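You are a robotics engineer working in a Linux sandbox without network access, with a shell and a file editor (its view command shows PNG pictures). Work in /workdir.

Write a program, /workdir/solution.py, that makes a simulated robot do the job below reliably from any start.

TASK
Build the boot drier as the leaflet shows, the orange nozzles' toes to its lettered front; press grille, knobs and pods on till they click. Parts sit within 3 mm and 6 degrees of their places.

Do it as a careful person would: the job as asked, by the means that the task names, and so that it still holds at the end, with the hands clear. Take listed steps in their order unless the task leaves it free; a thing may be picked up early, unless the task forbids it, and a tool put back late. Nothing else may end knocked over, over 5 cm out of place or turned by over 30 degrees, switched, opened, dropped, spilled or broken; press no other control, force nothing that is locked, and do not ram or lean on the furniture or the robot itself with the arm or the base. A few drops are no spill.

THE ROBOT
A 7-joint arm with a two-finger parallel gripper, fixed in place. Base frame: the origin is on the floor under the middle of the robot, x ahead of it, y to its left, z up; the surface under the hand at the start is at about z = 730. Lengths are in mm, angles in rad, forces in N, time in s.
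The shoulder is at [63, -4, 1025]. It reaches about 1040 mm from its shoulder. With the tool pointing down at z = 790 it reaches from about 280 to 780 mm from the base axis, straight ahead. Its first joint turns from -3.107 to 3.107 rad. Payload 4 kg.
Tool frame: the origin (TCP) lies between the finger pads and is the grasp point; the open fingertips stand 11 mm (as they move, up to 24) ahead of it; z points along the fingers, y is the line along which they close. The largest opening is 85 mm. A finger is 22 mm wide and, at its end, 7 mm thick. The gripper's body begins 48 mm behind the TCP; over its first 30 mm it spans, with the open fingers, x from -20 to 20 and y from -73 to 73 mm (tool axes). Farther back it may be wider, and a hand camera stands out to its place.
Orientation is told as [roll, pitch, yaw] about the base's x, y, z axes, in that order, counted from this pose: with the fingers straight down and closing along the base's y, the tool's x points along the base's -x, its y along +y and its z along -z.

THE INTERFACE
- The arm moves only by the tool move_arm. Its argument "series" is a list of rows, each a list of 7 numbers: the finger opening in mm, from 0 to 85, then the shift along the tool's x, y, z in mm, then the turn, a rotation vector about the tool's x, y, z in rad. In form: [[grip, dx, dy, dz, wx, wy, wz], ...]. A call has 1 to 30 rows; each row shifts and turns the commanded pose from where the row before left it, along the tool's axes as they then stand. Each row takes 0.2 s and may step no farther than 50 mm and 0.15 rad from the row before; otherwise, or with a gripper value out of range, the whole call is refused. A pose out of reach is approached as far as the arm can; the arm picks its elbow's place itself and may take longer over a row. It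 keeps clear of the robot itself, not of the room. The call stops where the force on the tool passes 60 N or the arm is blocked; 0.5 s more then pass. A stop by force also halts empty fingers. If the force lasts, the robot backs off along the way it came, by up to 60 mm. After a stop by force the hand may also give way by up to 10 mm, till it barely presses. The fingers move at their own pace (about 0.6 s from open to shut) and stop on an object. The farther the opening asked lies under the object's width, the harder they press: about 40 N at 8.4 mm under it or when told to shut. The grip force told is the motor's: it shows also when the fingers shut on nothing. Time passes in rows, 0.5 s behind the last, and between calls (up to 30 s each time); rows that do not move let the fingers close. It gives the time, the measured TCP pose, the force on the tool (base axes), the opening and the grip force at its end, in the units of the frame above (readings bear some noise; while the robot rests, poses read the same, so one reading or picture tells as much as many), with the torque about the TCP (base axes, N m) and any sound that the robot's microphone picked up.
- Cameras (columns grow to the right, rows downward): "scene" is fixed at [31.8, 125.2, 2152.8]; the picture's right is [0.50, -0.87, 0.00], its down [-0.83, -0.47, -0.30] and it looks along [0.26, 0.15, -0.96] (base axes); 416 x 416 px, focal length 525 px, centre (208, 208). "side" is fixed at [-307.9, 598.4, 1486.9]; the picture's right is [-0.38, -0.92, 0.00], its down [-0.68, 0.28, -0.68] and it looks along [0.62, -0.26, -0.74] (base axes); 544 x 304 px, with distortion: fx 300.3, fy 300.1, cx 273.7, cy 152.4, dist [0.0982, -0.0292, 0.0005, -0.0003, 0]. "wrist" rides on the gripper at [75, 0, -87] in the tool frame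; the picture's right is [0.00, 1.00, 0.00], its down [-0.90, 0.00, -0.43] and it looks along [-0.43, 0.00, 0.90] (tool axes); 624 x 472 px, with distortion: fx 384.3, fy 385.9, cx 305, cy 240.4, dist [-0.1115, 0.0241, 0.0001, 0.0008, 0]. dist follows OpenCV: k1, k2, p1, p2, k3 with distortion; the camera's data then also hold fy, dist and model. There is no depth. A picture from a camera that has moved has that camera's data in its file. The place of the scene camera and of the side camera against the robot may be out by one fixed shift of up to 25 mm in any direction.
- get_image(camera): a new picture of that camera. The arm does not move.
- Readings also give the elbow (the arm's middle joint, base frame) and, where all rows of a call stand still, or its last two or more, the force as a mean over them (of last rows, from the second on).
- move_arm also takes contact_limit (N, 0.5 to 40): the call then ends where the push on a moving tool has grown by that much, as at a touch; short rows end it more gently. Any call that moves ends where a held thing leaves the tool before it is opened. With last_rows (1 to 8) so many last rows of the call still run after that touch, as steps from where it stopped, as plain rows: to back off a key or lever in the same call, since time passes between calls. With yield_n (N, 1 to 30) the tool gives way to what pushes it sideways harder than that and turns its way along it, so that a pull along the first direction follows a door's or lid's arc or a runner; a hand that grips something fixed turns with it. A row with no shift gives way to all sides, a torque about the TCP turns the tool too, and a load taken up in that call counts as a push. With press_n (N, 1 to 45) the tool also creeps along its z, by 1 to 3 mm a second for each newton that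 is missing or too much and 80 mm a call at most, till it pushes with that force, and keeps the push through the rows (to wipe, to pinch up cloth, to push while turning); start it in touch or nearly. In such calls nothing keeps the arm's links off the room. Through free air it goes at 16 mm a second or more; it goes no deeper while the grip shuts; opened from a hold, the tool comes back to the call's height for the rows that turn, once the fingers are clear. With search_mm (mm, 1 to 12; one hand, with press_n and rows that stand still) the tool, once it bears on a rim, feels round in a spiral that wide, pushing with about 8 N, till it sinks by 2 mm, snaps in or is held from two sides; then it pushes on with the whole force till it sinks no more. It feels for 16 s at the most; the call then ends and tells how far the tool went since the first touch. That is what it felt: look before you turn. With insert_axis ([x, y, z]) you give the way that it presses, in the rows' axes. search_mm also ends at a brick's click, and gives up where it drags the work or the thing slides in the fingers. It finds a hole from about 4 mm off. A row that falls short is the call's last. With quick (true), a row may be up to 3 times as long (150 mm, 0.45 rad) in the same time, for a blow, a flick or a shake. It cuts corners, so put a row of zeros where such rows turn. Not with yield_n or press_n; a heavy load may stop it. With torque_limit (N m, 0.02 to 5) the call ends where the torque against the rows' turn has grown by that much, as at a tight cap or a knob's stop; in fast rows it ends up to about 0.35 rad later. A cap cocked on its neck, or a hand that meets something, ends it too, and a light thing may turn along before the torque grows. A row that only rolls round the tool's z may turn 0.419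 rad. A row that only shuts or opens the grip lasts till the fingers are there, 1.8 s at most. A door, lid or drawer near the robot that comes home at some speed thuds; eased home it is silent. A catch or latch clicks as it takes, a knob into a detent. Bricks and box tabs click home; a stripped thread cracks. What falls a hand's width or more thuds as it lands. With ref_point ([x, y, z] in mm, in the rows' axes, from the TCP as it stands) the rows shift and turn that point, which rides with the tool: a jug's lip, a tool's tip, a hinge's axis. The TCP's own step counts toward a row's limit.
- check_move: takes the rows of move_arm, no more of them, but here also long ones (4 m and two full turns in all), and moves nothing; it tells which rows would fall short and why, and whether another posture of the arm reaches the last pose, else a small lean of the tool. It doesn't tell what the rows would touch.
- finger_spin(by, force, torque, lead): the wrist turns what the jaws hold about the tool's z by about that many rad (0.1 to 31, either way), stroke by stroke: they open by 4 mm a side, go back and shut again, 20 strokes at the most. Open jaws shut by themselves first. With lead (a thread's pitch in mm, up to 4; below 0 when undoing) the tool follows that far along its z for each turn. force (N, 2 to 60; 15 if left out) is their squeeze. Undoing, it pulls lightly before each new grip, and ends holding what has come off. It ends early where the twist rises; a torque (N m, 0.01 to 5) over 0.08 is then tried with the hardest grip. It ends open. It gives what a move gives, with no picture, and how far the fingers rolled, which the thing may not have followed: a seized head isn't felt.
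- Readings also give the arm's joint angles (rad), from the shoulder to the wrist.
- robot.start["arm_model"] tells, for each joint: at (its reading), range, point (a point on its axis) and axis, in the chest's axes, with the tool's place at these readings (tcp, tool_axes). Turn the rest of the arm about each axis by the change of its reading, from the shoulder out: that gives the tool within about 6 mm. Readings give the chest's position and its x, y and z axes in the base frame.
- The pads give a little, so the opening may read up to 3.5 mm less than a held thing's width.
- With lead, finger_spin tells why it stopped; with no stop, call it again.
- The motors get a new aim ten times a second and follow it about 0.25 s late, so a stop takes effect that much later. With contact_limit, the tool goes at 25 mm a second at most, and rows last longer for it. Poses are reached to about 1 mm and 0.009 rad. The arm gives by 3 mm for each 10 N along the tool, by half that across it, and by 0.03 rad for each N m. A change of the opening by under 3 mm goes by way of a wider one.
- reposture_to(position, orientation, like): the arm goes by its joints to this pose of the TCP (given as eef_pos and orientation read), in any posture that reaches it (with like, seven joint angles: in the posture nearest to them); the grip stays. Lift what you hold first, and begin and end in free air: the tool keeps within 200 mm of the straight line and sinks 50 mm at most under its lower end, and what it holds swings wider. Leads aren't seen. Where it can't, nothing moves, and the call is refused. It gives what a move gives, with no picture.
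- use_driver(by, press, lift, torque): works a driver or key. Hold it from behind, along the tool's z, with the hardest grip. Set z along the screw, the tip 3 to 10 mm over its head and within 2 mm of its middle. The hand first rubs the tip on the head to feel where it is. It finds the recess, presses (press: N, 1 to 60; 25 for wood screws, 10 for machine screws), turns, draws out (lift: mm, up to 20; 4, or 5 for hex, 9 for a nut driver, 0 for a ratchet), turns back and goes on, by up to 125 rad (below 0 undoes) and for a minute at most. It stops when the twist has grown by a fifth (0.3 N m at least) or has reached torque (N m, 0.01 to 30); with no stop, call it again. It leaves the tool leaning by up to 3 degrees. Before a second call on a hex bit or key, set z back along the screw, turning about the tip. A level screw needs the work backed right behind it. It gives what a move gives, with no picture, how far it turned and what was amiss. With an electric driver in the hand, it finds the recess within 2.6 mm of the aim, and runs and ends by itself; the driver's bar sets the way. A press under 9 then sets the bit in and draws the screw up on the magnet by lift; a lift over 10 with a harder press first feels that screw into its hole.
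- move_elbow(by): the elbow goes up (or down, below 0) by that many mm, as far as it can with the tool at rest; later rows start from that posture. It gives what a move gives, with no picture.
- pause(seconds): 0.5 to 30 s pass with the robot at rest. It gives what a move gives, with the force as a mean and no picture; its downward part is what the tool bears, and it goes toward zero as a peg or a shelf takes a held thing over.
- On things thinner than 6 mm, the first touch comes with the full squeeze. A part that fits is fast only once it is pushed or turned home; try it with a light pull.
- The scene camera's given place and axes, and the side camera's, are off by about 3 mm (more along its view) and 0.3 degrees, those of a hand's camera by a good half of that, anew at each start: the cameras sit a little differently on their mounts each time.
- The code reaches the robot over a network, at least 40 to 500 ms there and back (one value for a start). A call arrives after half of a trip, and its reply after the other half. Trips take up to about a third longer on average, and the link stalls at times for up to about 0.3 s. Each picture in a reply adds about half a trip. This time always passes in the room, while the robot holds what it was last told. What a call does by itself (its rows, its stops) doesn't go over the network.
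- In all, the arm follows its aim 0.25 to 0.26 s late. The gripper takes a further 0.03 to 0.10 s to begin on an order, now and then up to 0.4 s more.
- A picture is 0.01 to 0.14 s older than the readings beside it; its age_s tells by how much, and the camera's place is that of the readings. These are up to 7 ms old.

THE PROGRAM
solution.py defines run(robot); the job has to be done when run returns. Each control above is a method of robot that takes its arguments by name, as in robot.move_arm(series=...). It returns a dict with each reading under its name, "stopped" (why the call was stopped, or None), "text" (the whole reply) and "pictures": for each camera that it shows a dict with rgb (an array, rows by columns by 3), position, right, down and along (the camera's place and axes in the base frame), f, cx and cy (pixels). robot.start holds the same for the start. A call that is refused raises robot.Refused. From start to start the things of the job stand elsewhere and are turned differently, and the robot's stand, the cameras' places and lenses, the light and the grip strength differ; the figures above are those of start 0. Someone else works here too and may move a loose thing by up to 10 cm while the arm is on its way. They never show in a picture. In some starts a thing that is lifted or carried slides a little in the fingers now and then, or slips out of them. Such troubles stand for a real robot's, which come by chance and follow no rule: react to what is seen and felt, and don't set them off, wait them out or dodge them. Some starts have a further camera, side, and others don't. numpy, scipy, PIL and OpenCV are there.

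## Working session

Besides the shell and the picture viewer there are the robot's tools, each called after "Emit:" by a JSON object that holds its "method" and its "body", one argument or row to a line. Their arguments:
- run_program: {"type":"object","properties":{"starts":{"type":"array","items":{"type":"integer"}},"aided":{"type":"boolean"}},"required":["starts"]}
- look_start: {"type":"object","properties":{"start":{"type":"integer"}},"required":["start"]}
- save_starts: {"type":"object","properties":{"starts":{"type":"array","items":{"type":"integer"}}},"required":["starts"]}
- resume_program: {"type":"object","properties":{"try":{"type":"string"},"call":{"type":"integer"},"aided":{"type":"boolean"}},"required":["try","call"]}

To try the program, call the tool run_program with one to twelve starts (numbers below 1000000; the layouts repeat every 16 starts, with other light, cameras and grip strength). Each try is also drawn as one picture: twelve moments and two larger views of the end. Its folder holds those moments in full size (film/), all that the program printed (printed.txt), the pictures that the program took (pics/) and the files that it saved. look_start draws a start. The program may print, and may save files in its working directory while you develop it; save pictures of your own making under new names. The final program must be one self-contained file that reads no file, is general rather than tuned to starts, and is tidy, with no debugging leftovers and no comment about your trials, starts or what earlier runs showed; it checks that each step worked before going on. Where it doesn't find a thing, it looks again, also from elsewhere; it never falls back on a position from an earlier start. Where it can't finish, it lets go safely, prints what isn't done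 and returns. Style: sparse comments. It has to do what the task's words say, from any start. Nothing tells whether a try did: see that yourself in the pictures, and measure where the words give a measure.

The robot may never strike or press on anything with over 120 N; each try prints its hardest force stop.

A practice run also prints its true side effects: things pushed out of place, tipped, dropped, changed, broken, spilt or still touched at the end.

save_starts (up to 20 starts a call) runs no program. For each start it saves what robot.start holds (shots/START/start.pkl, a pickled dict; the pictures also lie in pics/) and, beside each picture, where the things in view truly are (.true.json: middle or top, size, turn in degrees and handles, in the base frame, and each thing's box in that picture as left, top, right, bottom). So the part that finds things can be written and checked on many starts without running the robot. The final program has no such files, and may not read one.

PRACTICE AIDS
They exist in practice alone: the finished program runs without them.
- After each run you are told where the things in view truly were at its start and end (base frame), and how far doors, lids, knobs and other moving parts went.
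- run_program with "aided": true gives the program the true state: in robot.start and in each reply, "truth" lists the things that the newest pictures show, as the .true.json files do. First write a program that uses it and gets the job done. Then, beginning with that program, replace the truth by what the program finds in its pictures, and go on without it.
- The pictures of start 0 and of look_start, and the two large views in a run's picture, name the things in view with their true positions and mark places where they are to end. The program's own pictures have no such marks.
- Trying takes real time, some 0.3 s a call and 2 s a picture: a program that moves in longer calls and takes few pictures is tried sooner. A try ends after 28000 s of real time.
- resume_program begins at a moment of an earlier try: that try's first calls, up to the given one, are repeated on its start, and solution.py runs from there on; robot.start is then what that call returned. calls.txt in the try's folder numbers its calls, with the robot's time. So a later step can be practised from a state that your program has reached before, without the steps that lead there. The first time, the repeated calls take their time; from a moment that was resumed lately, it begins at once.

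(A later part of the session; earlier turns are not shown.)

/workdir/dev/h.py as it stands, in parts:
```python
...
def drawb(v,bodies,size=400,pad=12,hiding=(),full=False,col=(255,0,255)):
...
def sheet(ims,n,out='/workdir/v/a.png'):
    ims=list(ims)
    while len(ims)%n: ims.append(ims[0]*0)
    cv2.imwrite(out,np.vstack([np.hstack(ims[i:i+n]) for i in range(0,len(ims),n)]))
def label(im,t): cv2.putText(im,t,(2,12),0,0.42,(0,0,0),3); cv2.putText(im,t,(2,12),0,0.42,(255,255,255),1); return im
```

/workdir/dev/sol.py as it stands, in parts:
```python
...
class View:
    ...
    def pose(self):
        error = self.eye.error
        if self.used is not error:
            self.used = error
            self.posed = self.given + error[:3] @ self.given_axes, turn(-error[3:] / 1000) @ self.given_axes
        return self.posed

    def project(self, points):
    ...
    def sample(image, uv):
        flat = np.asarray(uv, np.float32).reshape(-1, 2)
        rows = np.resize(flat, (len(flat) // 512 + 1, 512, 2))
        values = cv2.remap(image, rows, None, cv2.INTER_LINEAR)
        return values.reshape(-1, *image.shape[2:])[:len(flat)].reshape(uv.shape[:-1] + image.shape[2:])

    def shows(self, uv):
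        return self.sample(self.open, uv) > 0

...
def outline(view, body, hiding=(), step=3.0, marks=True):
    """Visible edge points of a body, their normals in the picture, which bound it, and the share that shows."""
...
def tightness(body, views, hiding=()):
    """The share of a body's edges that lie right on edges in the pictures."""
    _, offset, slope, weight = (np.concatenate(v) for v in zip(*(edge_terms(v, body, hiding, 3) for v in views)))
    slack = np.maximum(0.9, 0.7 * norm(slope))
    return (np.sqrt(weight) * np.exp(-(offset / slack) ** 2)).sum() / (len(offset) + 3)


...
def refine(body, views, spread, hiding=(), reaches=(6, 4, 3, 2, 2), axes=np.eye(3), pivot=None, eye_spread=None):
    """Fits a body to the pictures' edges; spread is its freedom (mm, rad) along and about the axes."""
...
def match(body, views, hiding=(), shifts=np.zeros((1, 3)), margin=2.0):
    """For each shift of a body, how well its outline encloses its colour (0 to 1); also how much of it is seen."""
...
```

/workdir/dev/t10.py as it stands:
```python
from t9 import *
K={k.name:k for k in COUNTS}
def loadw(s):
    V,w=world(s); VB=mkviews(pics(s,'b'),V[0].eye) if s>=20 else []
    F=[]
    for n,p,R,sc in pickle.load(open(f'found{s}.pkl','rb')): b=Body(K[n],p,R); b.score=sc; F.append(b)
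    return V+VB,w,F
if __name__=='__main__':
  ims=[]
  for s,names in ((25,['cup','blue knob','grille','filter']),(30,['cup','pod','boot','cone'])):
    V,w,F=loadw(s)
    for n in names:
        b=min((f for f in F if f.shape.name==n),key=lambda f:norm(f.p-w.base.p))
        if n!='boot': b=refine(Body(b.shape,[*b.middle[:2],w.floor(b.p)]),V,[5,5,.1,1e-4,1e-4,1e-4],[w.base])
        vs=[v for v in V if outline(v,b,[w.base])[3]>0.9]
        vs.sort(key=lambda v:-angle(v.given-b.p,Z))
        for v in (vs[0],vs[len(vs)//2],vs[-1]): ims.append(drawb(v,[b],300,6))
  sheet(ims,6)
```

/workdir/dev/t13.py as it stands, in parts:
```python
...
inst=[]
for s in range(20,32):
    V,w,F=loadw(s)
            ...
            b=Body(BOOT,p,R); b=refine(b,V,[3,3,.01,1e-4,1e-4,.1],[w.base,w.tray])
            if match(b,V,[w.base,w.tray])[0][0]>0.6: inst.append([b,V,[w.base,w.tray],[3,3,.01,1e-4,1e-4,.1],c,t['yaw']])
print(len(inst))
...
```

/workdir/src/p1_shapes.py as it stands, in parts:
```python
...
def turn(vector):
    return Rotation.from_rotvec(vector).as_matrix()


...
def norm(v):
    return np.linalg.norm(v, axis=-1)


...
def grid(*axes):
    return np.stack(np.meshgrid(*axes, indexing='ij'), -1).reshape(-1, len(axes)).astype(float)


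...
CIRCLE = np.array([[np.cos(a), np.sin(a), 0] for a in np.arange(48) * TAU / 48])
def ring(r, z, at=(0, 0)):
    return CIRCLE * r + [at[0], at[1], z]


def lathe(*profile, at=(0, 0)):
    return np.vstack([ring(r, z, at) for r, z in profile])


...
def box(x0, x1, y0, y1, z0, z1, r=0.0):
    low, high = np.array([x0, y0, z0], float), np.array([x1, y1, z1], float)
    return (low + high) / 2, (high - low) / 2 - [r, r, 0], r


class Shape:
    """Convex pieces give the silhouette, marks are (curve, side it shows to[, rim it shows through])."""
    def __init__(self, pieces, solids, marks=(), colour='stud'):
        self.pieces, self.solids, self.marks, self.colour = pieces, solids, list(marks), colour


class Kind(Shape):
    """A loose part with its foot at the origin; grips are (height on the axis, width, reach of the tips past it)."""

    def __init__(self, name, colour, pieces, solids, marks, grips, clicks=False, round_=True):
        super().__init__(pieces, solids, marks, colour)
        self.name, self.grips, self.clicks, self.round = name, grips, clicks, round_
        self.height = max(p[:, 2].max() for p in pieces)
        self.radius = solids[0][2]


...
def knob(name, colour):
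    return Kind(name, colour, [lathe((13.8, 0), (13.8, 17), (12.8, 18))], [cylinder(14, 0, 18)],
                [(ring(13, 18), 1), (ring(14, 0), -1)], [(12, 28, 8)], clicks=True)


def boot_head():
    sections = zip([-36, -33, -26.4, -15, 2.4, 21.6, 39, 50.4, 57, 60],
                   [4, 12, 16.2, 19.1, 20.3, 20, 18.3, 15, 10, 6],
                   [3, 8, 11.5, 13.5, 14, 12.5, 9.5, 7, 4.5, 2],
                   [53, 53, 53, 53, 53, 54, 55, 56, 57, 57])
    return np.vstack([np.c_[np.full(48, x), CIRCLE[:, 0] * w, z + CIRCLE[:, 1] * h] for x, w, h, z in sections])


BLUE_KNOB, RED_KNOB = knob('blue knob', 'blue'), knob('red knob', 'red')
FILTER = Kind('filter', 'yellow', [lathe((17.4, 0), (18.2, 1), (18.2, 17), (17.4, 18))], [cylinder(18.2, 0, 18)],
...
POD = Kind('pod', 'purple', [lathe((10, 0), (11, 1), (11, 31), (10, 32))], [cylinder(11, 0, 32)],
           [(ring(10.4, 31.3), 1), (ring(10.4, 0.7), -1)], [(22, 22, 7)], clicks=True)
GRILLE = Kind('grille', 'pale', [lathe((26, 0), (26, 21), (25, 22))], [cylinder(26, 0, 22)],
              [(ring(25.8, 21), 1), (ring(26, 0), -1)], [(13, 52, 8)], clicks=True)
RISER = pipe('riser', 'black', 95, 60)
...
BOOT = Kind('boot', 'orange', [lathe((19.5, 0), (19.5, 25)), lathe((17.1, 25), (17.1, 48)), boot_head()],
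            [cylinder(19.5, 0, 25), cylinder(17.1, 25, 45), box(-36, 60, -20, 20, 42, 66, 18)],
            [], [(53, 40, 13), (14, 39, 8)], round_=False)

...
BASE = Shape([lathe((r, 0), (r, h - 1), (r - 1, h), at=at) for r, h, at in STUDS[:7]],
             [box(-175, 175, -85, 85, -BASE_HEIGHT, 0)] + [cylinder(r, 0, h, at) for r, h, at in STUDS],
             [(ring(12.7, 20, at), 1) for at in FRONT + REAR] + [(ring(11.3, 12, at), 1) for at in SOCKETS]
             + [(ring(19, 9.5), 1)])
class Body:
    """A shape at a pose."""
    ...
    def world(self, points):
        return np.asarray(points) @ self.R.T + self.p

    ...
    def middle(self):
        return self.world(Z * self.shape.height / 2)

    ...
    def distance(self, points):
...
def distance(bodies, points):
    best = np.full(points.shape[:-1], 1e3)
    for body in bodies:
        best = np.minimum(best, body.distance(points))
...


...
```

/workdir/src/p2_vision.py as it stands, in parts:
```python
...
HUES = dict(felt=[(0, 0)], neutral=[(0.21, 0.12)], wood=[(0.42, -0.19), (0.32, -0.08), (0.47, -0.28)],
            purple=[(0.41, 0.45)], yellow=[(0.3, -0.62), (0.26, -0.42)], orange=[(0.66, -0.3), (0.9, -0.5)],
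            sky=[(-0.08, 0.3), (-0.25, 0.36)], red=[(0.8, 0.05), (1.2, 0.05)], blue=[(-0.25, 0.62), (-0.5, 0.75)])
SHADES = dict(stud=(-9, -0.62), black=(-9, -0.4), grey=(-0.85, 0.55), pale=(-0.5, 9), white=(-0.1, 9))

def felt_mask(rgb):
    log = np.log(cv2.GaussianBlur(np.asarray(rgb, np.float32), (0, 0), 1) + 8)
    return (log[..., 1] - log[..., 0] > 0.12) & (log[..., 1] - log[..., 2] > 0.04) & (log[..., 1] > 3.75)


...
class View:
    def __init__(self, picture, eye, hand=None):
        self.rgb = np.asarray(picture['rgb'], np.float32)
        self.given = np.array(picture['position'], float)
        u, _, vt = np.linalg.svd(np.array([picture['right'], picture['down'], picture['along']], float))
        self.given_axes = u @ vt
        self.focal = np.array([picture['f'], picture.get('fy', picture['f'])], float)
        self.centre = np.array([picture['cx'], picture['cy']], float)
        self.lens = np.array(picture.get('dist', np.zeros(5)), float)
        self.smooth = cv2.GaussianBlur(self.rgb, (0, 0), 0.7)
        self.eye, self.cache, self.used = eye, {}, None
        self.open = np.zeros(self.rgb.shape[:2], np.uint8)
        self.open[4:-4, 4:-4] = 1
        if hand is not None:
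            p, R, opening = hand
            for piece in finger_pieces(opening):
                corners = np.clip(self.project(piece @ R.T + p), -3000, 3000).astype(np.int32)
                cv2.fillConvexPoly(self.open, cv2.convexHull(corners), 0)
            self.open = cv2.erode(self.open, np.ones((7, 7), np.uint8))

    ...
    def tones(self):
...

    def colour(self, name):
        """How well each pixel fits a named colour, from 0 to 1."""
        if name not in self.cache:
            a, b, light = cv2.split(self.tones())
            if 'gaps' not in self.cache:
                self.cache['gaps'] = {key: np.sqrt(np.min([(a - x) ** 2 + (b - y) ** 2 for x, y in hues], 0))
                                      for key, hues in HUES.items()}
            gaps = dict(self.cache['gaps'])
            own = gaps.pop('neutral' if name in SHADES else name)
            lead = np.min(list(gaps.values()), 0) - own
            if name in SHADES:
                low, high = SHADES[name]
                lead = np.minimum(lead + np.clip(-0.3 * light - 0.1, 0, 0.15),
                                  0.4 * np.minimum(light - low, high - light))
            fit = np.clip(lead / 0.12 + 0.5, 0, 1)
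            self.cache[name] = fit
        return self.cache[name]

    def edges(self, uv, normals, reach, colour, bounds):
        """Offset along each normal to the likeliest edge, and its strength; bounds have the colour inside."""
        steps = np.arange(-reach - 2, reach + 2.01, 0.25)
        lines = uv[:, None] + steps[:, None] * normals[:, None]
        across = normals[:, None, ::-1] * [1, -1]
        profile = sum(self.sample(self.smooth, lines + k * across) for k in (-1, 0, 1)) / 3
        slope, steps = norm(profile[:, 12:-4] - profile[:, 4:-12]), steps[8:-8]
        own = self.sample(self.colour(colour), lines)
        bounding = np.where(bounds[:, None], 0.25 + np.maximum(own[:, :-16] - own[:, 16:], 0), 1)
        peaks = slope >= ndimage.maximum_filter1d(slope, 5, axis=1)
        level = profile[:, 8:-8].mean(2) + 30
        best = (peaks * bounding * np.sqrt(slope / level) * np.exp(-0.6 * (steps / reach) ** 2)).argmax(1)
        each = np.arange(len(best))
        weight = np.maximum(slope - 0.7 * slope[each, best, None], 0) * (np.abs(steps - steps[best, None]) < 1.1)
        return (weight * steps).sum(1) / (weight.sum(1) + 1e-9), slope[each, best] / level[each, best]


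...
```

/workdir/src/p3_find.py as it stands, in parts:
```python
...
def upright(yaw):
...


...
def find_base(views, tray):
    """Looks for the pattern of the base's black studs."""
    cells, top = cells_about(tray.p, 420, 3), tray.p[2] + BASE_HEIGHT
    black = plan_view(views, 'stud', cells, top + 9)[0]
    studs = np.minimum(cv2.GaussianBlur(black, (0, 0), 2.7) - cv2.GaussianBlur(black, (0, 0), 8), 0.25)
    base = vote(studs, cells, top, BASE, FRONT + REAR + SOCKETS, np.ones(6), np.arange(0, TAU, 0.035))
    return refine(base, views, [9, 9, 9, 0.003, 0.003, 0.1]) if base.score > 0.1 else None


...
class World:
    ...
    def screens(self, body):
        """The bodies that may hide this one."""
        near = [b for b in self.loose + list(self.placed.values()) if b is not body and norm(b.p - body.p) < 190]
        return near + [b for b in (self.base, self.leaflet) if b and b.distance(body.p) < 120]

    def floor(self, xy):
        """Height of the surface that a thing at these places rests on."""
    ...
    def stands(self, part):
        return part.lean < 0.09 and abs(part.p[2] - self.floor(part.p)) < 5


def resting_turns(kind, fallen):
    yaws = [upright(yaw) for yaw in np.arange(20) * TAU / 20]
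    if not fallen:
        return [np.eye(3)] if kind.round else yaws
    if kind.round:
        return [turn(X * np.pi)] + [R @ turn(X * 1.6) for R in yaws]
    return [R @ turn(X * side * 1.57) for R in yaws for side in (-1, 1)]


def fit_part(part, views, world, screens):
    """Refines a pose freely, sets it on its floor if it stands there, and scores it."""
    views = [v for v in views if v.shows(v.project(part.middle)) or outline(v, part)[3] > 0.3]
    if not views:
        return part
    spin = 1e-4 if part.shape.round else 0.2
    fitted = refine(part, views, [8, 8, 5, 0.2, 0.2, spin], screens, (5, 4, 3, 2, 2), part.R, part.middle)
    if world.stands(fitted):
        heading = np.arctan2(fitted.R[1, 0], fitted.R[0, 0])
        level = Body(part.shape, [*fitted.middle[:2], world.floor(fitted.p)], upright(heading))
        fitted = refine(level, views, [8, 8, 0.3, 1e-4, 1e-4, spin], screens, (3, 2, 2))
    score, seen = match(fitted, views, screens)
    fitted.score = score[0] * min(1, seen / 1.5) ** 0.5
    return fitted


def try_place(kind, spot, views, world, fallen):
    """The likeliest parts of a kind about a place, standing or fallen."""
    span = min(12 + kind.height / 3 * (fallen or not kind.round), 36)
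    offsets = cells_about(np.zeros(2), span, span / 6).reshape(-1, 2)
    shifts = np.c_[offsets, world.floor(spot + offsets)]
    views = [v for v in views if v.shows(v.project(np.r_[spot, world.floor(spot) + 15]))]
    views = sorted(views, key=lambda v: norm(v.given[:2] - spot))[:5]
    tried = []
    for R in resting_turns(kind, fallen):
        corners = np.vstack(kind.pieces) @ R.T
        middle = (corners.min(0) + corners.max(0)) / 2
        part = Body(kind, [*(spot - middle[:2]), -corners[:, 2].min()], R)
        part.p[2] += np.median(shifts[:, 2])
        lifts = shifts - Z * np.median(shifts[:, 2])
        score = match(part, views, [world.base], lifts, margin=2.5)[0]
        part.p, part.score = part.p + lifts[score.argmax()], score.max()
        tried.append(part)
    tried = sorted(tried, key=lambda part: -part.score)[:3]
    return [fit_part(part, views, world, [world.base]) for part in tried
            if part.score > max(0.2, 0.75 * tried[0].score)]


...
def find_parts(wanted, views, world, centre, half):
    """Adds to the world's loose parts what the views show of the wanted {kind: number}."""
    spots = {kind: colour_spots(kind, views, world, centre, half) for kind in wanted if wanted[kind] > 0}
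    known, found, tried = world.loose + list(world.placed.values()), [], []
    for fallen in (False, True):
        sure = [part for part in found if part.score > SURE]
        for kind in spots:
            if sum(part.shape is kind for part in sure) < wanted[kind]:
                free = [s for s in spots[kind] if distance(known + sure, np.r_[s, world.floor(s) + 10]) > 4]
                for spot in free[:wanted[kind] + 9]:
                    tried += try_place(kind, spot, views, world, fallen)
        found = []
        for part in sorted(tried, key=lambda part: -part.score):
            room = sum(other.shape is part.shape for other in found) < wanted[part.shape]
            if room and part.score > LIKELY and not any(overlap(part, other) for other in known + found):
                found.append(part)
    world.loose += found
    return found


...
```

View /workdir/v/a.png

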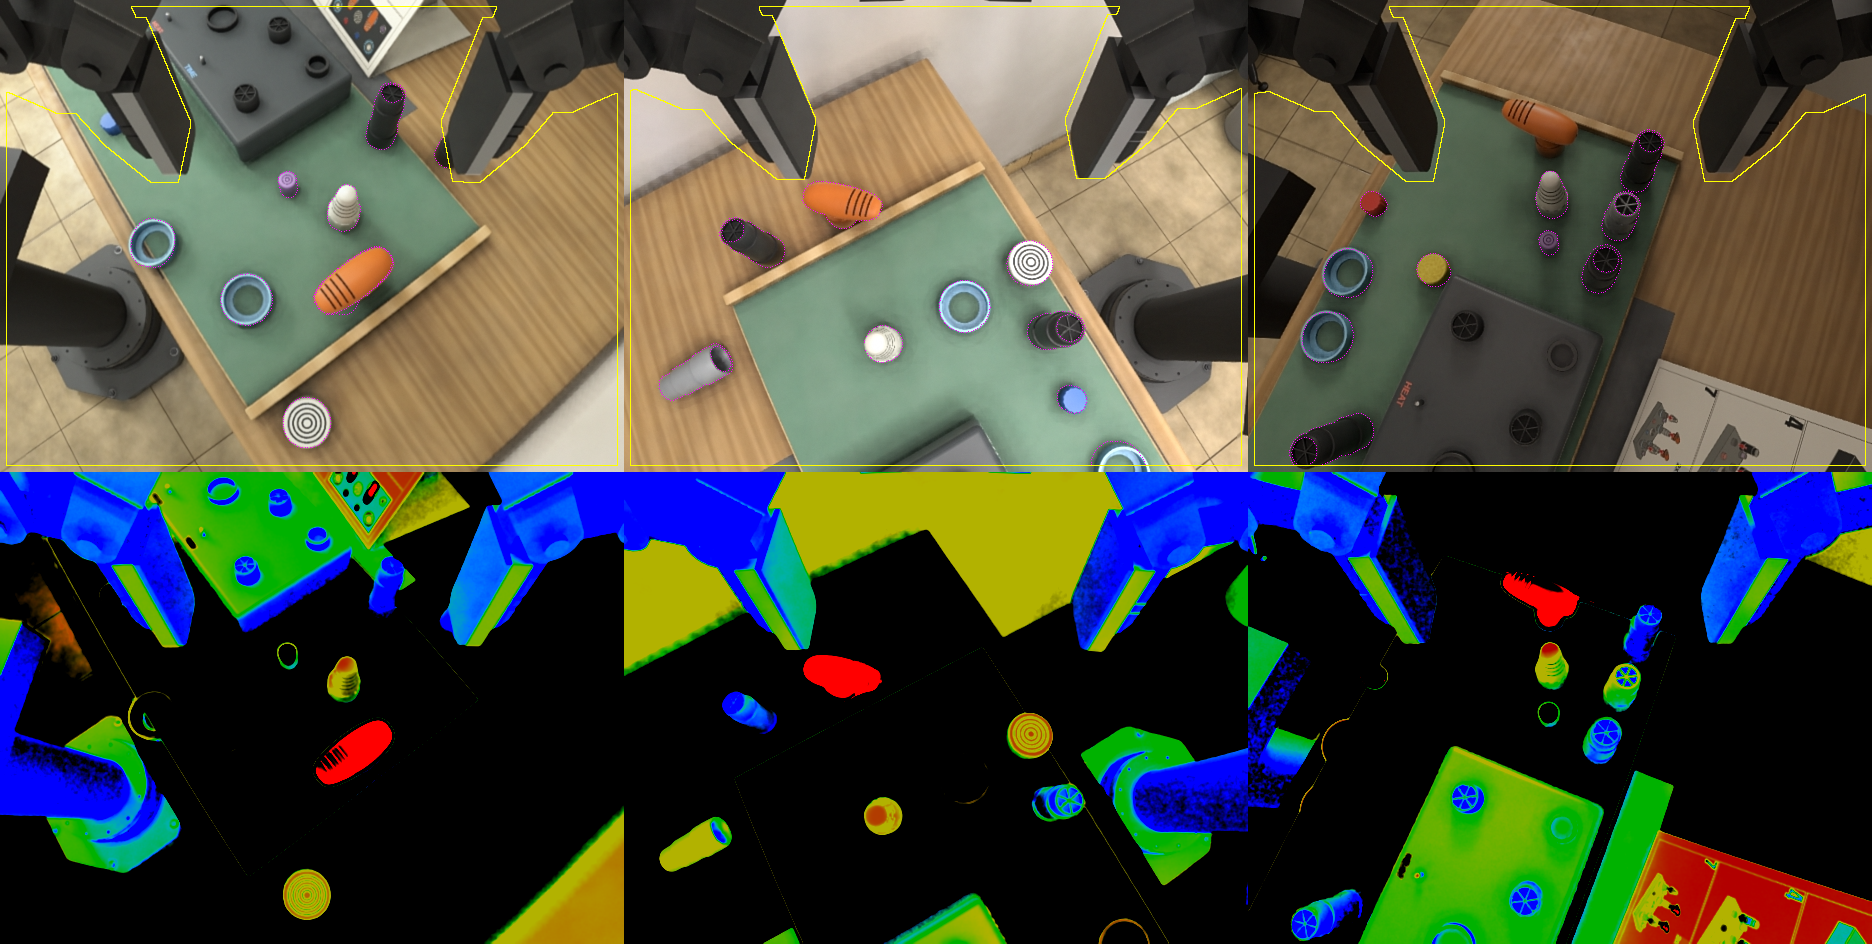

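```bash
cd /workdir/src; free -m | head -2; python - <<'E'
s=open('p2_vision.py').read()
old=s[s.index("        if name not in self.cache:\n            a, b, light"):s.index("    def edges(self")]
new='''        if name not in self.cache:
            a, b, light = cv2.split(self.tones())
            lead = cv2.remap(LEADS['neutral' if name in SHADES else name], (b + 2) * 50, (a + 2) * 50,
                             cv2.INTER_LINEAR, borderMode=cv2.BORDER_REPLICATE)
            if name in SHADES:
                low, high = SHADES[name]
                lead = np.minimum(lead + np.clip(-0.3 * light - 0.1, 0, 0.15),
                                  0.4 * np.minimum(light - low, high - light))
            self.cache[name] = np.clip(lead / 0.12 + 0.5, 0, 1)
        return self.cache[name]

'''
s=s.replace(old,new)
s=s.replace('''

def felt_mask(''','''

def hue_lead(name):
    """A table over all hues of how much nearer each lies to this hue than to any other."""
    hues = grid(np.arange(200), np.arange(200)).reshape(200, 200, 1, 2) / 50 - 2
    gaps = {key: norm(hues - HUES[key]).min(2) for key in HUES}
    own = gaps.pop(name)
    return (np.min(list(gaps.values()), 0) - own).astype(np.float32)


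LEADS = {name: hue_lead(name) for name in HUES}


def felt_mask(''',1)
s=s.replace("self.rgb = np.asarray(picture['rgb'], np.float32)","self.rgb = np.asarray(picture['rgb'], np.uint8)").replace("cv2.GaussianBlur(self.rgb, (0, 0), 0.7)","cv2.GaussianBlur(self.rgb.astype(np.float32), (0, 0), 0.7)")
open('p2_vision.py','w').write(s)
E
cd ../dev; sed -i 's/for s in range(20,32):/for s in range(20,28):/; s/if match(b,V,\[w.base,w.tray\])\[0\]\[0\]>0.6: inst.append(\[b,V,/if match(b,V,[w.base,w.tray])[0][0]>0.6: inst.append([b,[v for v in V if outline(v,b)[3]>.3],/' t13.py; python t13.py
```

```text
               total        used        free      shared  buff/cache   available
Mem:            3984         256        3818          13          67        3727
16
[ 0.22  0.3  -3.16 -2.88 -1.18  1.01] [427.27 421.47 796.46]
[186.53 696.86 760.46] [[-0.23  0.02 -0.97]
 [-0.96 -0.16  0.23]
 [-0.15  0.99  0.05]] 0.8994879378942536
0 0.5067222689589327
1 0.40229258399612866
2 0.3479351609454625
3 0.30319855300955917
4 0.3000161192693717
5 0.29514110992122033
[[-35.3, -33.1, -26.5, -15.1, 2.3, 21.5, 38.9, 50.3, 56.9, 59.4], [7.1, 11.9, 16.0, 19.0, 20.3, 19.9, 18.0, 14.8, 10.9, 7.0], [4.0, 10.6, 13.8, 14.8, 13.4, 12.3, 9.6, 7.1, 5.0, 3.3], [50.8, 48.1, 49.0, 50.3, 52.7, 53.7, 55.5, 56.7, 57.6, 58.1]]
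[11.98 -0.56 -0.21] [0.91 0.84 0.36]
```

View /workdir/v/a.png

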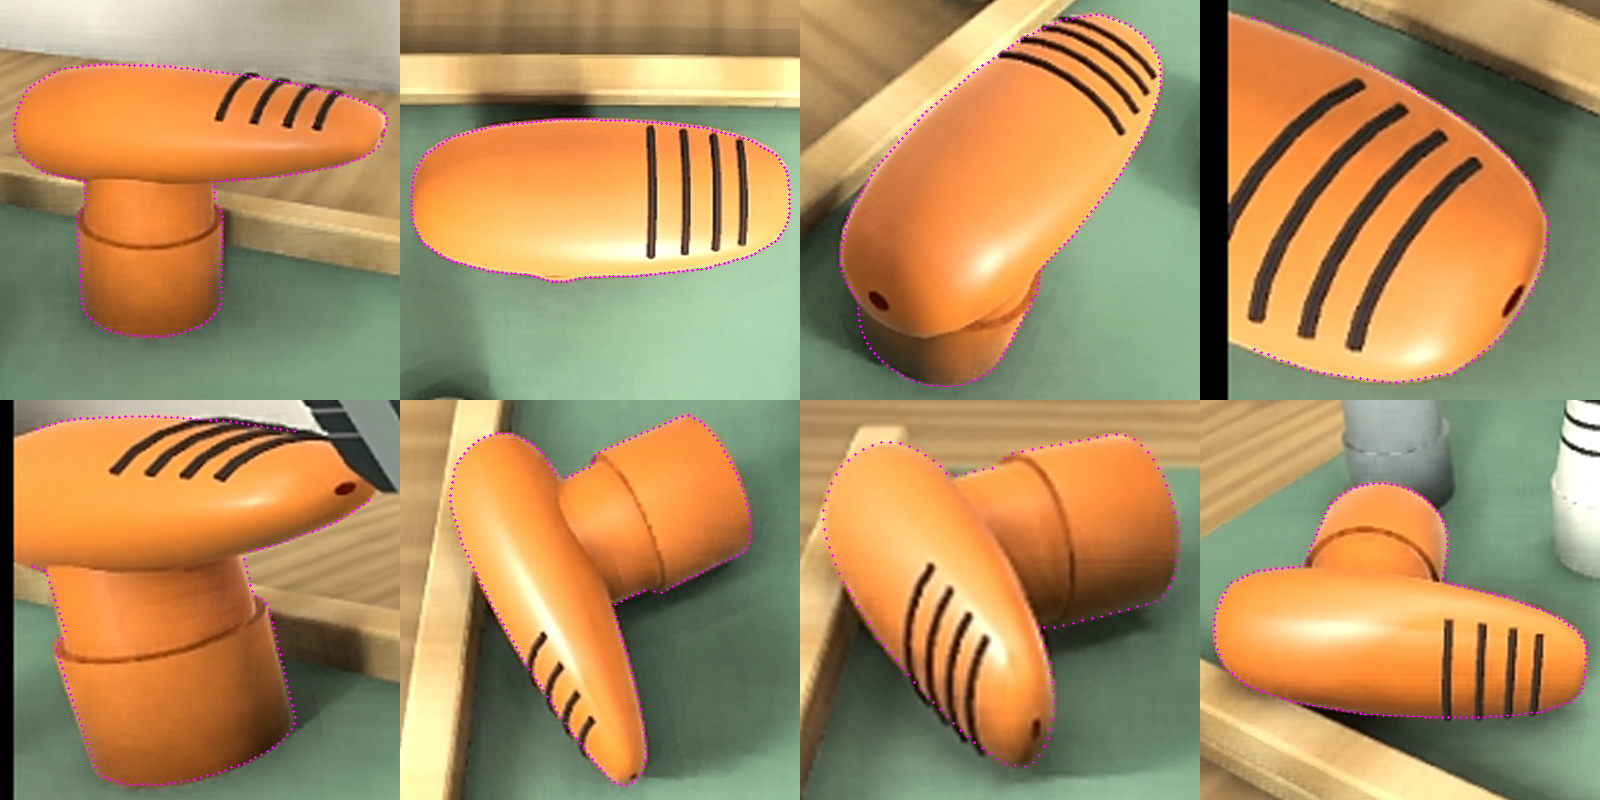

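```bash
cd /workdir/src; python - <<'E'
s=open('p1_shapes.py').read()
old=s[s.index("    sections = zip([-36"):s.index("BLUE_KNOB, RED_KNOB =")]
new='''    sections = zip([-35.4, -33.1, -26.5, -15, 2.3, 21.5, 39, 50.3, 56.9, 59.4],
                   [6.5, 11.9, 16, 19, 20.3, 19.9, 18, 14.8, 10.9, 7],
                   [4.5, 10.3, 13.6, 14.6, 13.8, 12.3, 9.6, 7.1, 5, 3.3])
    return np.vstack([np.c_[np.full(48, x), CIRCLE[:, 0] * w, 51.9 + 0.1 * x + CIRCLE[:, 1] * h]
                      for x, w, h in sections])


'''
s=s.replace(old,new)
s=s.replace("box(-36, 60, -20, 20, 42, 66, 18)]","box(-35, 30, -20, 20, 39, 66, 17),\n             box(10, 60, -18, 18, 47, 66, 15)]").replace("[(53, 40, 13), (14, 39, 8)]","[(52, 40, 12), (14, 39, 8)]")
s=s.replace("def __init__(self, name, colour, pieces, solids, marks, grips, clicks=False, round_=True):","def __init__(self, name, colour, pieces, solids, marks, grips, clicks=False, round_=True, rings=None):")
s=s.replace("self.name, self.grips, self.clicks, self.round = name, grips, clicks, round_","self.name, self.grips, self.clicks, self.round, self.rings = name, grips, clicks, round_, rings")
s=s.replace('''    """A loose part with its foot at the origin; grips are (height on the axis, width, reach of the tips past it)."""''','''    """A part with its foot at the origin.

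    grips: (height on the axis, width, reach of the fingertips past that point).
    rings: (height, dark radii, light radii) of the pattern that tells one end from the other.
    """''')
s=s.replace("[(12, 28, 8)], clicks=True)","[(12, 28, 8)], clicks=True,\n                rings=(0, [0.5, 1.5], [5, 7]))")
s=s.replace("[(22, 22, 7)], clicks=True)","[(22, 22, 7)], clicks=True,\n           rings=(32, [2.7, 6.5], [4.6, 8.6]))")
s=s.replace("[(13, 52, 8)], clicks=True)","[(13, 52, 8)], clicks=True,\n              rings=(22, [5, 10, 15, 20], [7.5, 12.5, 17.5, 22.5]))")
open('p1_shapes.py','w').write(s)
s=open('p3_find.py').read()
old=s[s.index("def fit_part("):s.index("def try_place(")]
new='''def flipped(part):
    return Body(part.shape, part.world(Z * part.shape.height), part.R @ turn(X * np.pi))


def ring_evidence(part, views, screens):
    """Above zero where the views show the part's ring pattern at the end that should bear it."""
    z, dark, light = part.shape.rings
    face, total = part.world(Z * z), 0.0
    for view in views:
        ray = view.pose()[0] - face
        facing = ray @ part.R[:, 2] / norm(ray) * (1 if z else -1)
        uv = [view.project(part.world(np.vstack([ring(r, z) for r in radii]))) for radii in (dark, light)]
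        free = distance(screens, face + np.outer(np.geomspace(4, 170, 22), ray / norm(ray))).min() > 0
        if facing > 0.45 and free and view.shows(uv[1]).all():
            low, high = (view.sample(view.tones(), spots)[:, 2].mean() for spots in uv)
            total += (np.clip((high - low) / 0.07, 0, 1) - 0.5) * facing ** 2 * (300 / norm(ray)) ** 2
    return total


def end_evidence(part, views, screens):
    return ring_evidence(part, views, screens) - ring_evidence(flipped(part), views, screens)


def fit_part(part, views, world, screens):
    """Refines a part's pose, prefers it standing on its floor where that fits as well, and scores it."""
    views = [view for view in views if outline(view, part, screens)[3] > 0.3]
    if not views:
        return Body(part.shape, part.p, part.R)
    spin = 1e-4 if part.shape.round else 0.2
    best = refine(part, views, [8, 8, 5, 0.15, 0.15, spin], screens, (5, 4, 3, 2, 2), part.R, part.middle)
    if part.shape.rings and end_evidence(best, views, screens) < 0:
        best = flipped(best)
    tight = tightness(best, views, screens)
    if best.lean < 0.5:
        heading = np.arctan2(best.R[1, 0], best.R[0, 0])
        level = Body(part.shape, [*best.middle[:2], world.floor(best.middle)], upright(heading))
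        level = refine(level, views, [8, 8, 0.2, 1e-4, 1e-4, spin], screens, (4, 3, 2))
        level_tight = tightness(level, views, screens)
        if level_tight > tight - 0.09:
            best, tight = level, max(tight, level_tight)
    score, seen = match(best, views, screens)
    best.score = score[0] * min(1, 0.45 + 0.75 * tight) * min(1, 0.7 + 0.15 * seen)
    return best


'''
s=s.replace(old,new)
s=s.replace("return part.lean < 0.09 and abs(part.p[2] - self.floor(part.p)) < 5","return part.lean < 0.01 and abs(part.p[2] - self.floor(part.p)) < 3")
open('p3_find.py','w').write(s)
E
cd ../dev; cat > t8.py <<'E'
from t10 import *
for s in (25,30):
    V,w,F=loadw(s)
    for n,rs in (('grille',np.arange(0,25,1.)),('pod',np.arange(0,10.1,.5))):
        b=min((f for f in F if f.shape.name==n),key=lambda f:norm(f.p-w.base.p)); b=refine(Body(b.shape,[*b.middle[:2],w.floor(b.p)]),V,[5,5,.1,1e-4,1e-4,1e-4],[w.base])
        v=min((v for v in V if outline(v,b,[w.base])[3]>.9),key=lambda v:norm(v.given-b.p))
        print(n,np.array([v.sample(v.tones(),v.project(b.world(ring(r,b.shape.height))))[:,2].mean() for r in rs]))
E
python t8.py; python t9.py 16 17 18 19 20 21 22 23 > o1.txt & python t9.py 24 25 26 27 28 29 30 31 > o2.txt; wait; cat o1.txt o2.txt | sed 's/leaf.*min/min/'
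```

```text
grille [ 0.56  0.56  0.55  0.44  0.12 -0.1   0.12  0.42  0.44  0.16 -0.08  0.1   0.4   0.44  0.17 -0.09  0.09  0.4   0.45  0.17 -0.08  0.09  0.4   0.53  0.52]
pod [0.34 0.33 0.28 0.18 0.06 0.04 0.12 0.24 0.3  0.29 0.2  0.08 0.04 0.12 0.24 0.31 0.34 0.34 0.32 0.28 0.2 ]
grille [ 0.56  0.57  0.55  0.4   0.08 -0.13  0.12  0.44  0.44  0.12 -0.12  0.11  0.41  0.43  0.14 -0.11  0.09  0.42  0.44  0.13 -0.12  0.08  0.41  0.54  0.51]
pod [ 0.21  0.19  0.14  0.07  0.01 -0.    0.04  0.09  0.13  0.11  0.04 -0.02 -0.03  0.01  0.09  0.15  0.19  0.19  0.17  0.12  0.05]
16 20 9.2s min 0.69 missing []
    extension [370. 291. 742.] lean 0 sc 0.69
17 20 5.7s min 0.75 missing []
   off air filter [10.0, 471.0, 747.0] [ 0.41 -0.92 -5.59] 32
    filter [  9. 469. 733.] lean 9 sc 0.84
    grille [740. 186. 752.] lean 167 sc 0.78
18 20 9.5s min 0.67 missing []
    extension [278. 389. 742.] lean 0 sc 0.67
19 20 9.5s min 0.68 missing []
    extension [ 686. -371.  753.] lean 96 sc 1.00
    blue knob [ 305. -465.  730.] lean 0 sc 0.68
20 20 6.4s min 0.71 missing []
21 20 12.7s min 0.60 missing []
    pod [ 630. -415.  730.] lean 4 sc 0.75
    boot [439. 333. 742.] lean 0 sc 0.62
    blue knob [ 235. -118.  730.] lean 0 sc 0.62
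    riser [ 549. -521.  730.] lean 0 sc 0.61
    grille [ 252. -199.  751.] lean 95 sc 0.60
22 20 8.6s min 0.64 missing []
    extension [846. 106. 730.] lean 0 sc 0.64
23 20 16.5s min 0.54 missing []
   off black riser pipe [204.0, 443.0, 789.0] [-1.75  0.79 -4.81] 0
   off boot nozzle [138.0, 678.0, 775.0] [-1.32  2.91 -6.18] 0
   off cone nozzle [226.0, 657.0, 783.0] [-1.44  2.28 -5.15] 0
   off black riser pipe [472.0, 158.0, 789.0] [-2.36  1.72  0.48] 0
   off black riser pipe [826.0, 154.0, 777.0] [ 4.17  1.51 -5.88] 0
   off grey extension pipe [851.0, 317.0, 749.0] [ 1.81  2.24 -6.15] 94
   off boot nozzle [740.0, 80.0, 763.0] [ 0.18 -0.06 -7.09] 0
   off air filter [199.0, 523.0, 751.0] [ 0.09  1.1  -5.3 ] 0
   off scent pod [275.0, 607.0, 758.0] [-1.31  3.49 -5.29] 0
    boot [145. 690. 736.] lean 1 sc 0.93
    filter [199. 524. 737.] lean 1 sc 0.86
    boot [752.  81. 723.] lean 2 sc 0.84
    extension [827. 293. 746.] lean 95 sc 0.82
    riser [202. 444. 737.] lean 0 sc 0.77
    pod [275. 609. 769.] lean 174 sc 0.70
    riser [832. 156. 724.] lean 2 sc 0.70
    cone [225. 660. 737.] lean 1 sc 0.70
    riser [301. 651. 742.] lean 0 sc 0.68
    riser [470. 160. 742.] lean 0 sc 0.59
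    blue knob [428. 223. 742.] lean 0 sc 0.56
    pod [403. 343. 742.] lean 0 sc 0.56
    extension [282. 722. 742.] lean 0 sc 0.54
24 20 16.0s min 0.64 missing []
   off black riser pipe [785.0, 115.0, 777.0] [ 31.64 -26.77 -32.42] 0
    extension [808. 233. 751.] lean 94 sc 1.00
    grille [725.  44. 730.] lean 0 sc 0.64
    riser [780. 117. 750.] lean 97 sc 0.64
25 20 6.2s min 0.71 missing []
26 20 14.3s min 0.76 missing []
    extension [ 477. -400.  751.] lean 95 sc 1.00
    riser [ 685. -169.  751.] lean 93 sc 0.82
27 20 12.6s min 0.64 missing []
    pod [ 361. -118.  772.] lean 178 sc 0.82
    pod [555. 335. 774.] lean 176 sc 0.78
    extension [ 665. -365.  730.] lean 0 sc 0.69
    riser [ 604. -364.  730.] lean 0 sc 0.64
28 20 6.1s min 0.72 missing []
29 20 6.3s min 0.60 missing []
    red knob [155. 342. 741.] lean 1 sc 1.00
    blue knob [338. 115. 744.] lean 92 sc 0.60
30 20 6.3s min 0.70 missing []
31 20 10.6s min 0.73 missing []
    pod [ 269. -374.  740.] lean 91 sc 0.95
    riser [ 643. -254.  750.] lean 93 sc 0.94
```

```bash
cd /workdir/dev; cat > t11.py <<'E'
from t10 import *
ims=[]
for s,n,at in ((21,'grille',(252,-199)),(24,'riser',(780,117)),(29,'blue knob',(338,115)),(21,'boot',(439,333))):
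    V,w,F=loadw(s); b=min((f for f in F if f.shape.name==n),key=lambda f:norm(f.p[:2]-at))
    vs=sorted(V,key=lambda v:-outline(v,b)[3])[:3]
    ims+=[label(drawb(v,[b],310,14),'%.2f'%outline(v,b)[3]) for v in vs]
V,w,F=loadw(23); print(V[0].eye.error, w.base.p)
for v in (V[10],V[11],V[2]):
  for at in (FRONT[0],(0,0)):
    c=Body(Shape([lathe((15.4,0),(15.4,19),(14.4,20)) if at[0] else lathe((21.8,0),(21.8,9.5))],[],[(ring(12.7,20),1) if at[0] else (ring(19,9.5),1)]),w.base.world([*at,0])); ims.append(drawb(v,[c],310,5))
sheet(ims,6)
E
python t11.py
```

```text
[-0.72  0.78 -2.76  0.59  2.32 -2.01] [458.67 458.28 796.5 ]
```

View /workdir/v/a.png

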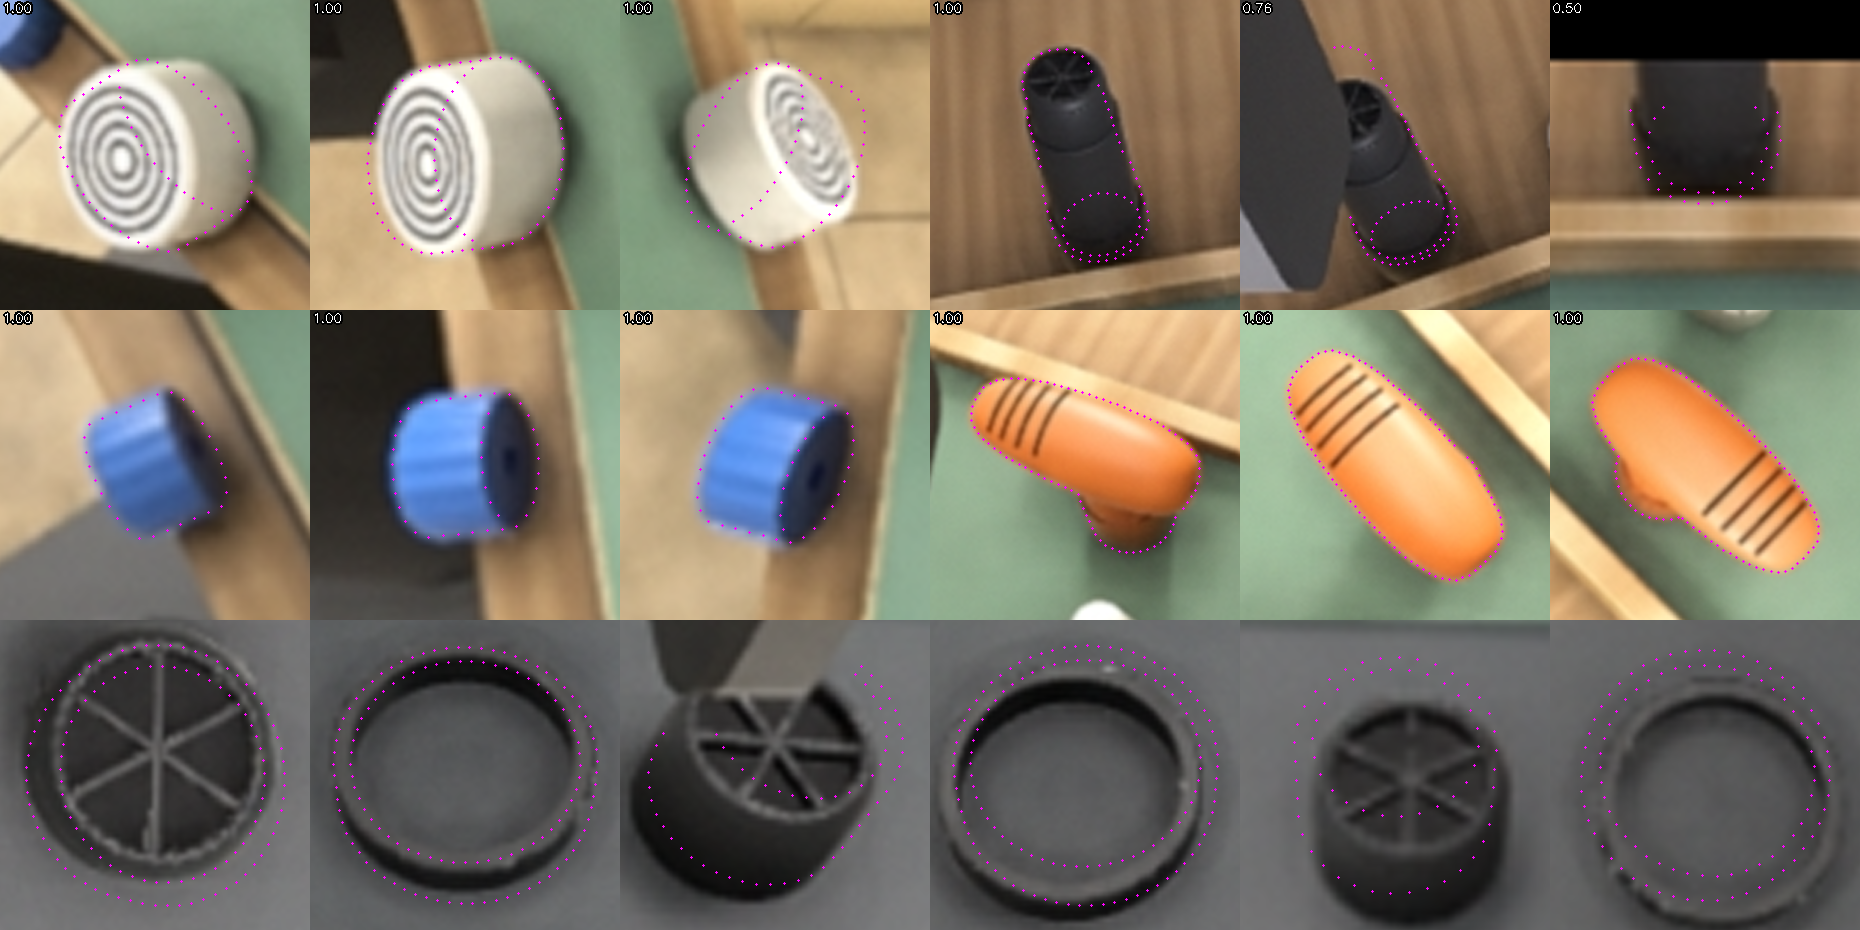

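```bash
cd /workdir/src; python - <<'E'
s=open('p2_vision.py').read()
s=s.replace("best = (peaks * bounding * np.sqrt(slope / level) * np.exp(-0.6 * (steps / reach) ** 2)).argmax(1)","best = (peaks * bounding * slope / (0.6 * level + slope) * np.exp(-0.6 * (steps / reach) ** 2)).argmax(1)")
open('p2_vision.py','w').write(s)
s=open('p3_find.py').read()
s=s.replace("""    return refine(base, views, [9, 9, 9, 0.003, 0.003, 0.1]) if base.score > 0.1 else None""","""    if base.score < 0.1:
        return None
    shifts, tried = grid(*[np.arange(-6, 6.1, 1.5)] * 2, np.arange(-6, 6.1, 3)), []
    for yaw in (-0.02, 0, 0.02):
        turned = Body(BASE, base.p, upright(yaw) @ base.R)
        score = match(turned, views, (), shifts, 1.5)[0]
        turned.p, turned.score = turned.p + shifts[score.argmax()], score.max()
        tried.append(turned)
    return refine(max(tried, key=lambda body: body.score), views, [5, 5, 5, 0.003, 0.003, 0.1], (), (4, 3, 3, 2))""")
s=s.replace("""    if kind.round:
        return [turn(X * np.pi)] + [R @ turn(X * 1.6) for R in yaws]
    return [R @ turn(X * side * 1.57) for R in yaws for side in (-1, 1)]""","""    if not kind.round:
        return [R @ turn(X * side * 1.57) for R in yaws for side in (-1, 1)]
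    leaning = [R @ turn(X * 0.5) for R in yaws[::2]] if kind.height < 40 else []
    return leaning + [R @ turn(X * 1.6) for R in yaws] + [turn(X * np.pi)] * (kind.rings is None)""")
s=s.replace("if facing > 0.45 and free and view.shows(uv[1]).all():","if facing > 0.45 and norm(ray) < 290 and free and view.shows(uv[1]).all():")
s=s.replace("(np.clip((high - low) / 0.07, 0, 1) - 0.5) * facing ** 2 * (300 / norm(ray)) ** 2","(np.clip((high - low) / 0.08, 0, 1) - 0.5) * facing ** 2 * (200 / norm(ray)) ** 2")
s=s.replace("[2.7, 6.5]","[2.4, 5.9]")
s=s.replace("score = match(part, views, [world.base], lifts, margin=2.5)[0]","score = match(part, views, screens, lifts, margin=2.5)[0]")
s=s.replace("return [fit_part(part, views, world, [world.base]) for part in tried","return [fit_part(part, views, world, screens) for part in tried")
s=s.replace("    tried = []\n    for R in resting_turns(kind, fallen):","    tried, screens = [], world.screens(Body(kind, [*spot, world.floor(spot)]))\n    for R in resting_turns(kind, fallen):")
s=s.replace("for b in (self.base, self.leaflet) if b and b.distance(body.p) < 120]","for b in (self.base, self.tray, self.leaflet) if b and b.distance(body.p) < 120]")
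s=s.replace("for part in sorted(tried, key=lambda part: -part.score):\n            room","for part in sorted(tried, key=lambda part: -part.score - 0.08 * world.stands(part)):\n            room")
open('p3_find.py','w').write(s)
s=open('p1_shapes.py').read()
s=s.replace("rings=(32, [2.7, 6.5], [4.6, 8.6])","rings=(32, [2.4, 5.9], [4.2, 8.2])").replace("rings=(0, [0.5, 1.5], [5, 7])","rings=(0, [0.5, 1.5], [5.5, 7])")
open('p1_shapes.py','w').write(s)
E
cd ../dev; python t9.py 16 17 18 19 20 21 22 23 > o1.txt & python t9.py 24 25 26 27 28 29 30 31 > o2.txt; wait; cat o1.txt o2.txt | sed 's/leaf.*min/min/'
```

```text
16 20 8.4s min 0.69 missing []
    extension [370. 291. 742.] lean 0 sc 0.69
17 20 5.4s min 0.77 missing []
   off air filter [10.0, 471.0, 747.0] [ 0.59 -0.85 -6.29] 32
    pod [195. 444. 741.] lean 3 sc 0.87
    filter [ 10. 470. 732.] lean 8 sc 0.85
18 20 9.2s min 0.68 missing []
    extension [278. 389. 742.] lean 0 sc 0.68
19 20 10.0s min 0.74 missing []
    extension [ 686. -371.  753.] lean 96 sc 1.00
20 20 6.4s min 0.71 missing []
    pod [708.  16. 730.] lean 3 sc 1.00
21 20 12.5s min 0.62 missing []
    grille [ 246. -196.  741.] lean 22 sc 0.98
    pod [ 630. -415.  730.] lean 4 sc 0.75
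    riser [ 549. -521.  730.] lean 0 sc 0.65
    boot [439. 333. 742.] lean 0 sc 0.62
22 20 5.9s min 0.71 missing []
23 20 13.7s min 0.65 missing []
    extension [824. 292. 752.] lean 95 sc 1.00
    riser [825. 155. 730.] lean 0 sc 0.65
24 20 13.9s min 0.68 missing []
    extension [808. 233. 751.] lean 94 sc 1.00
    riser [784. 115. 730.] lean 0 sc 0.68
25 20 6.3s min 0.71 missing []
26 20 15.1s min 0.76 missing []
    extension [ 477. -399.  751.] lean 95 sc 1.00
    riser [ 685. -169.  751.] lean 93 sc 0.90
27 20 12.4s min 0.68 missing []
    extension [ 665. -365.  730.] lean 0 sc 0.69
    riser [ 604. -364.  730.] lean 0 sc 0.68
28 20 6.2s min 0.73 missing []
29 20 7.1s min 0.61 missing []
    red knob [155. 342. 741.] lean 1 sc 1.00
    blue knob [338. 115. 744.] lean 92 sc 0.61
30 20 6.0s min 0.70 missing []
31 20 10.8s min 0.80 missing []
    pod [ 270. -406.  739.] lean 90 sc 0.96
    riser [ 643. -254.  750.] lean 93 sc 0.93
```

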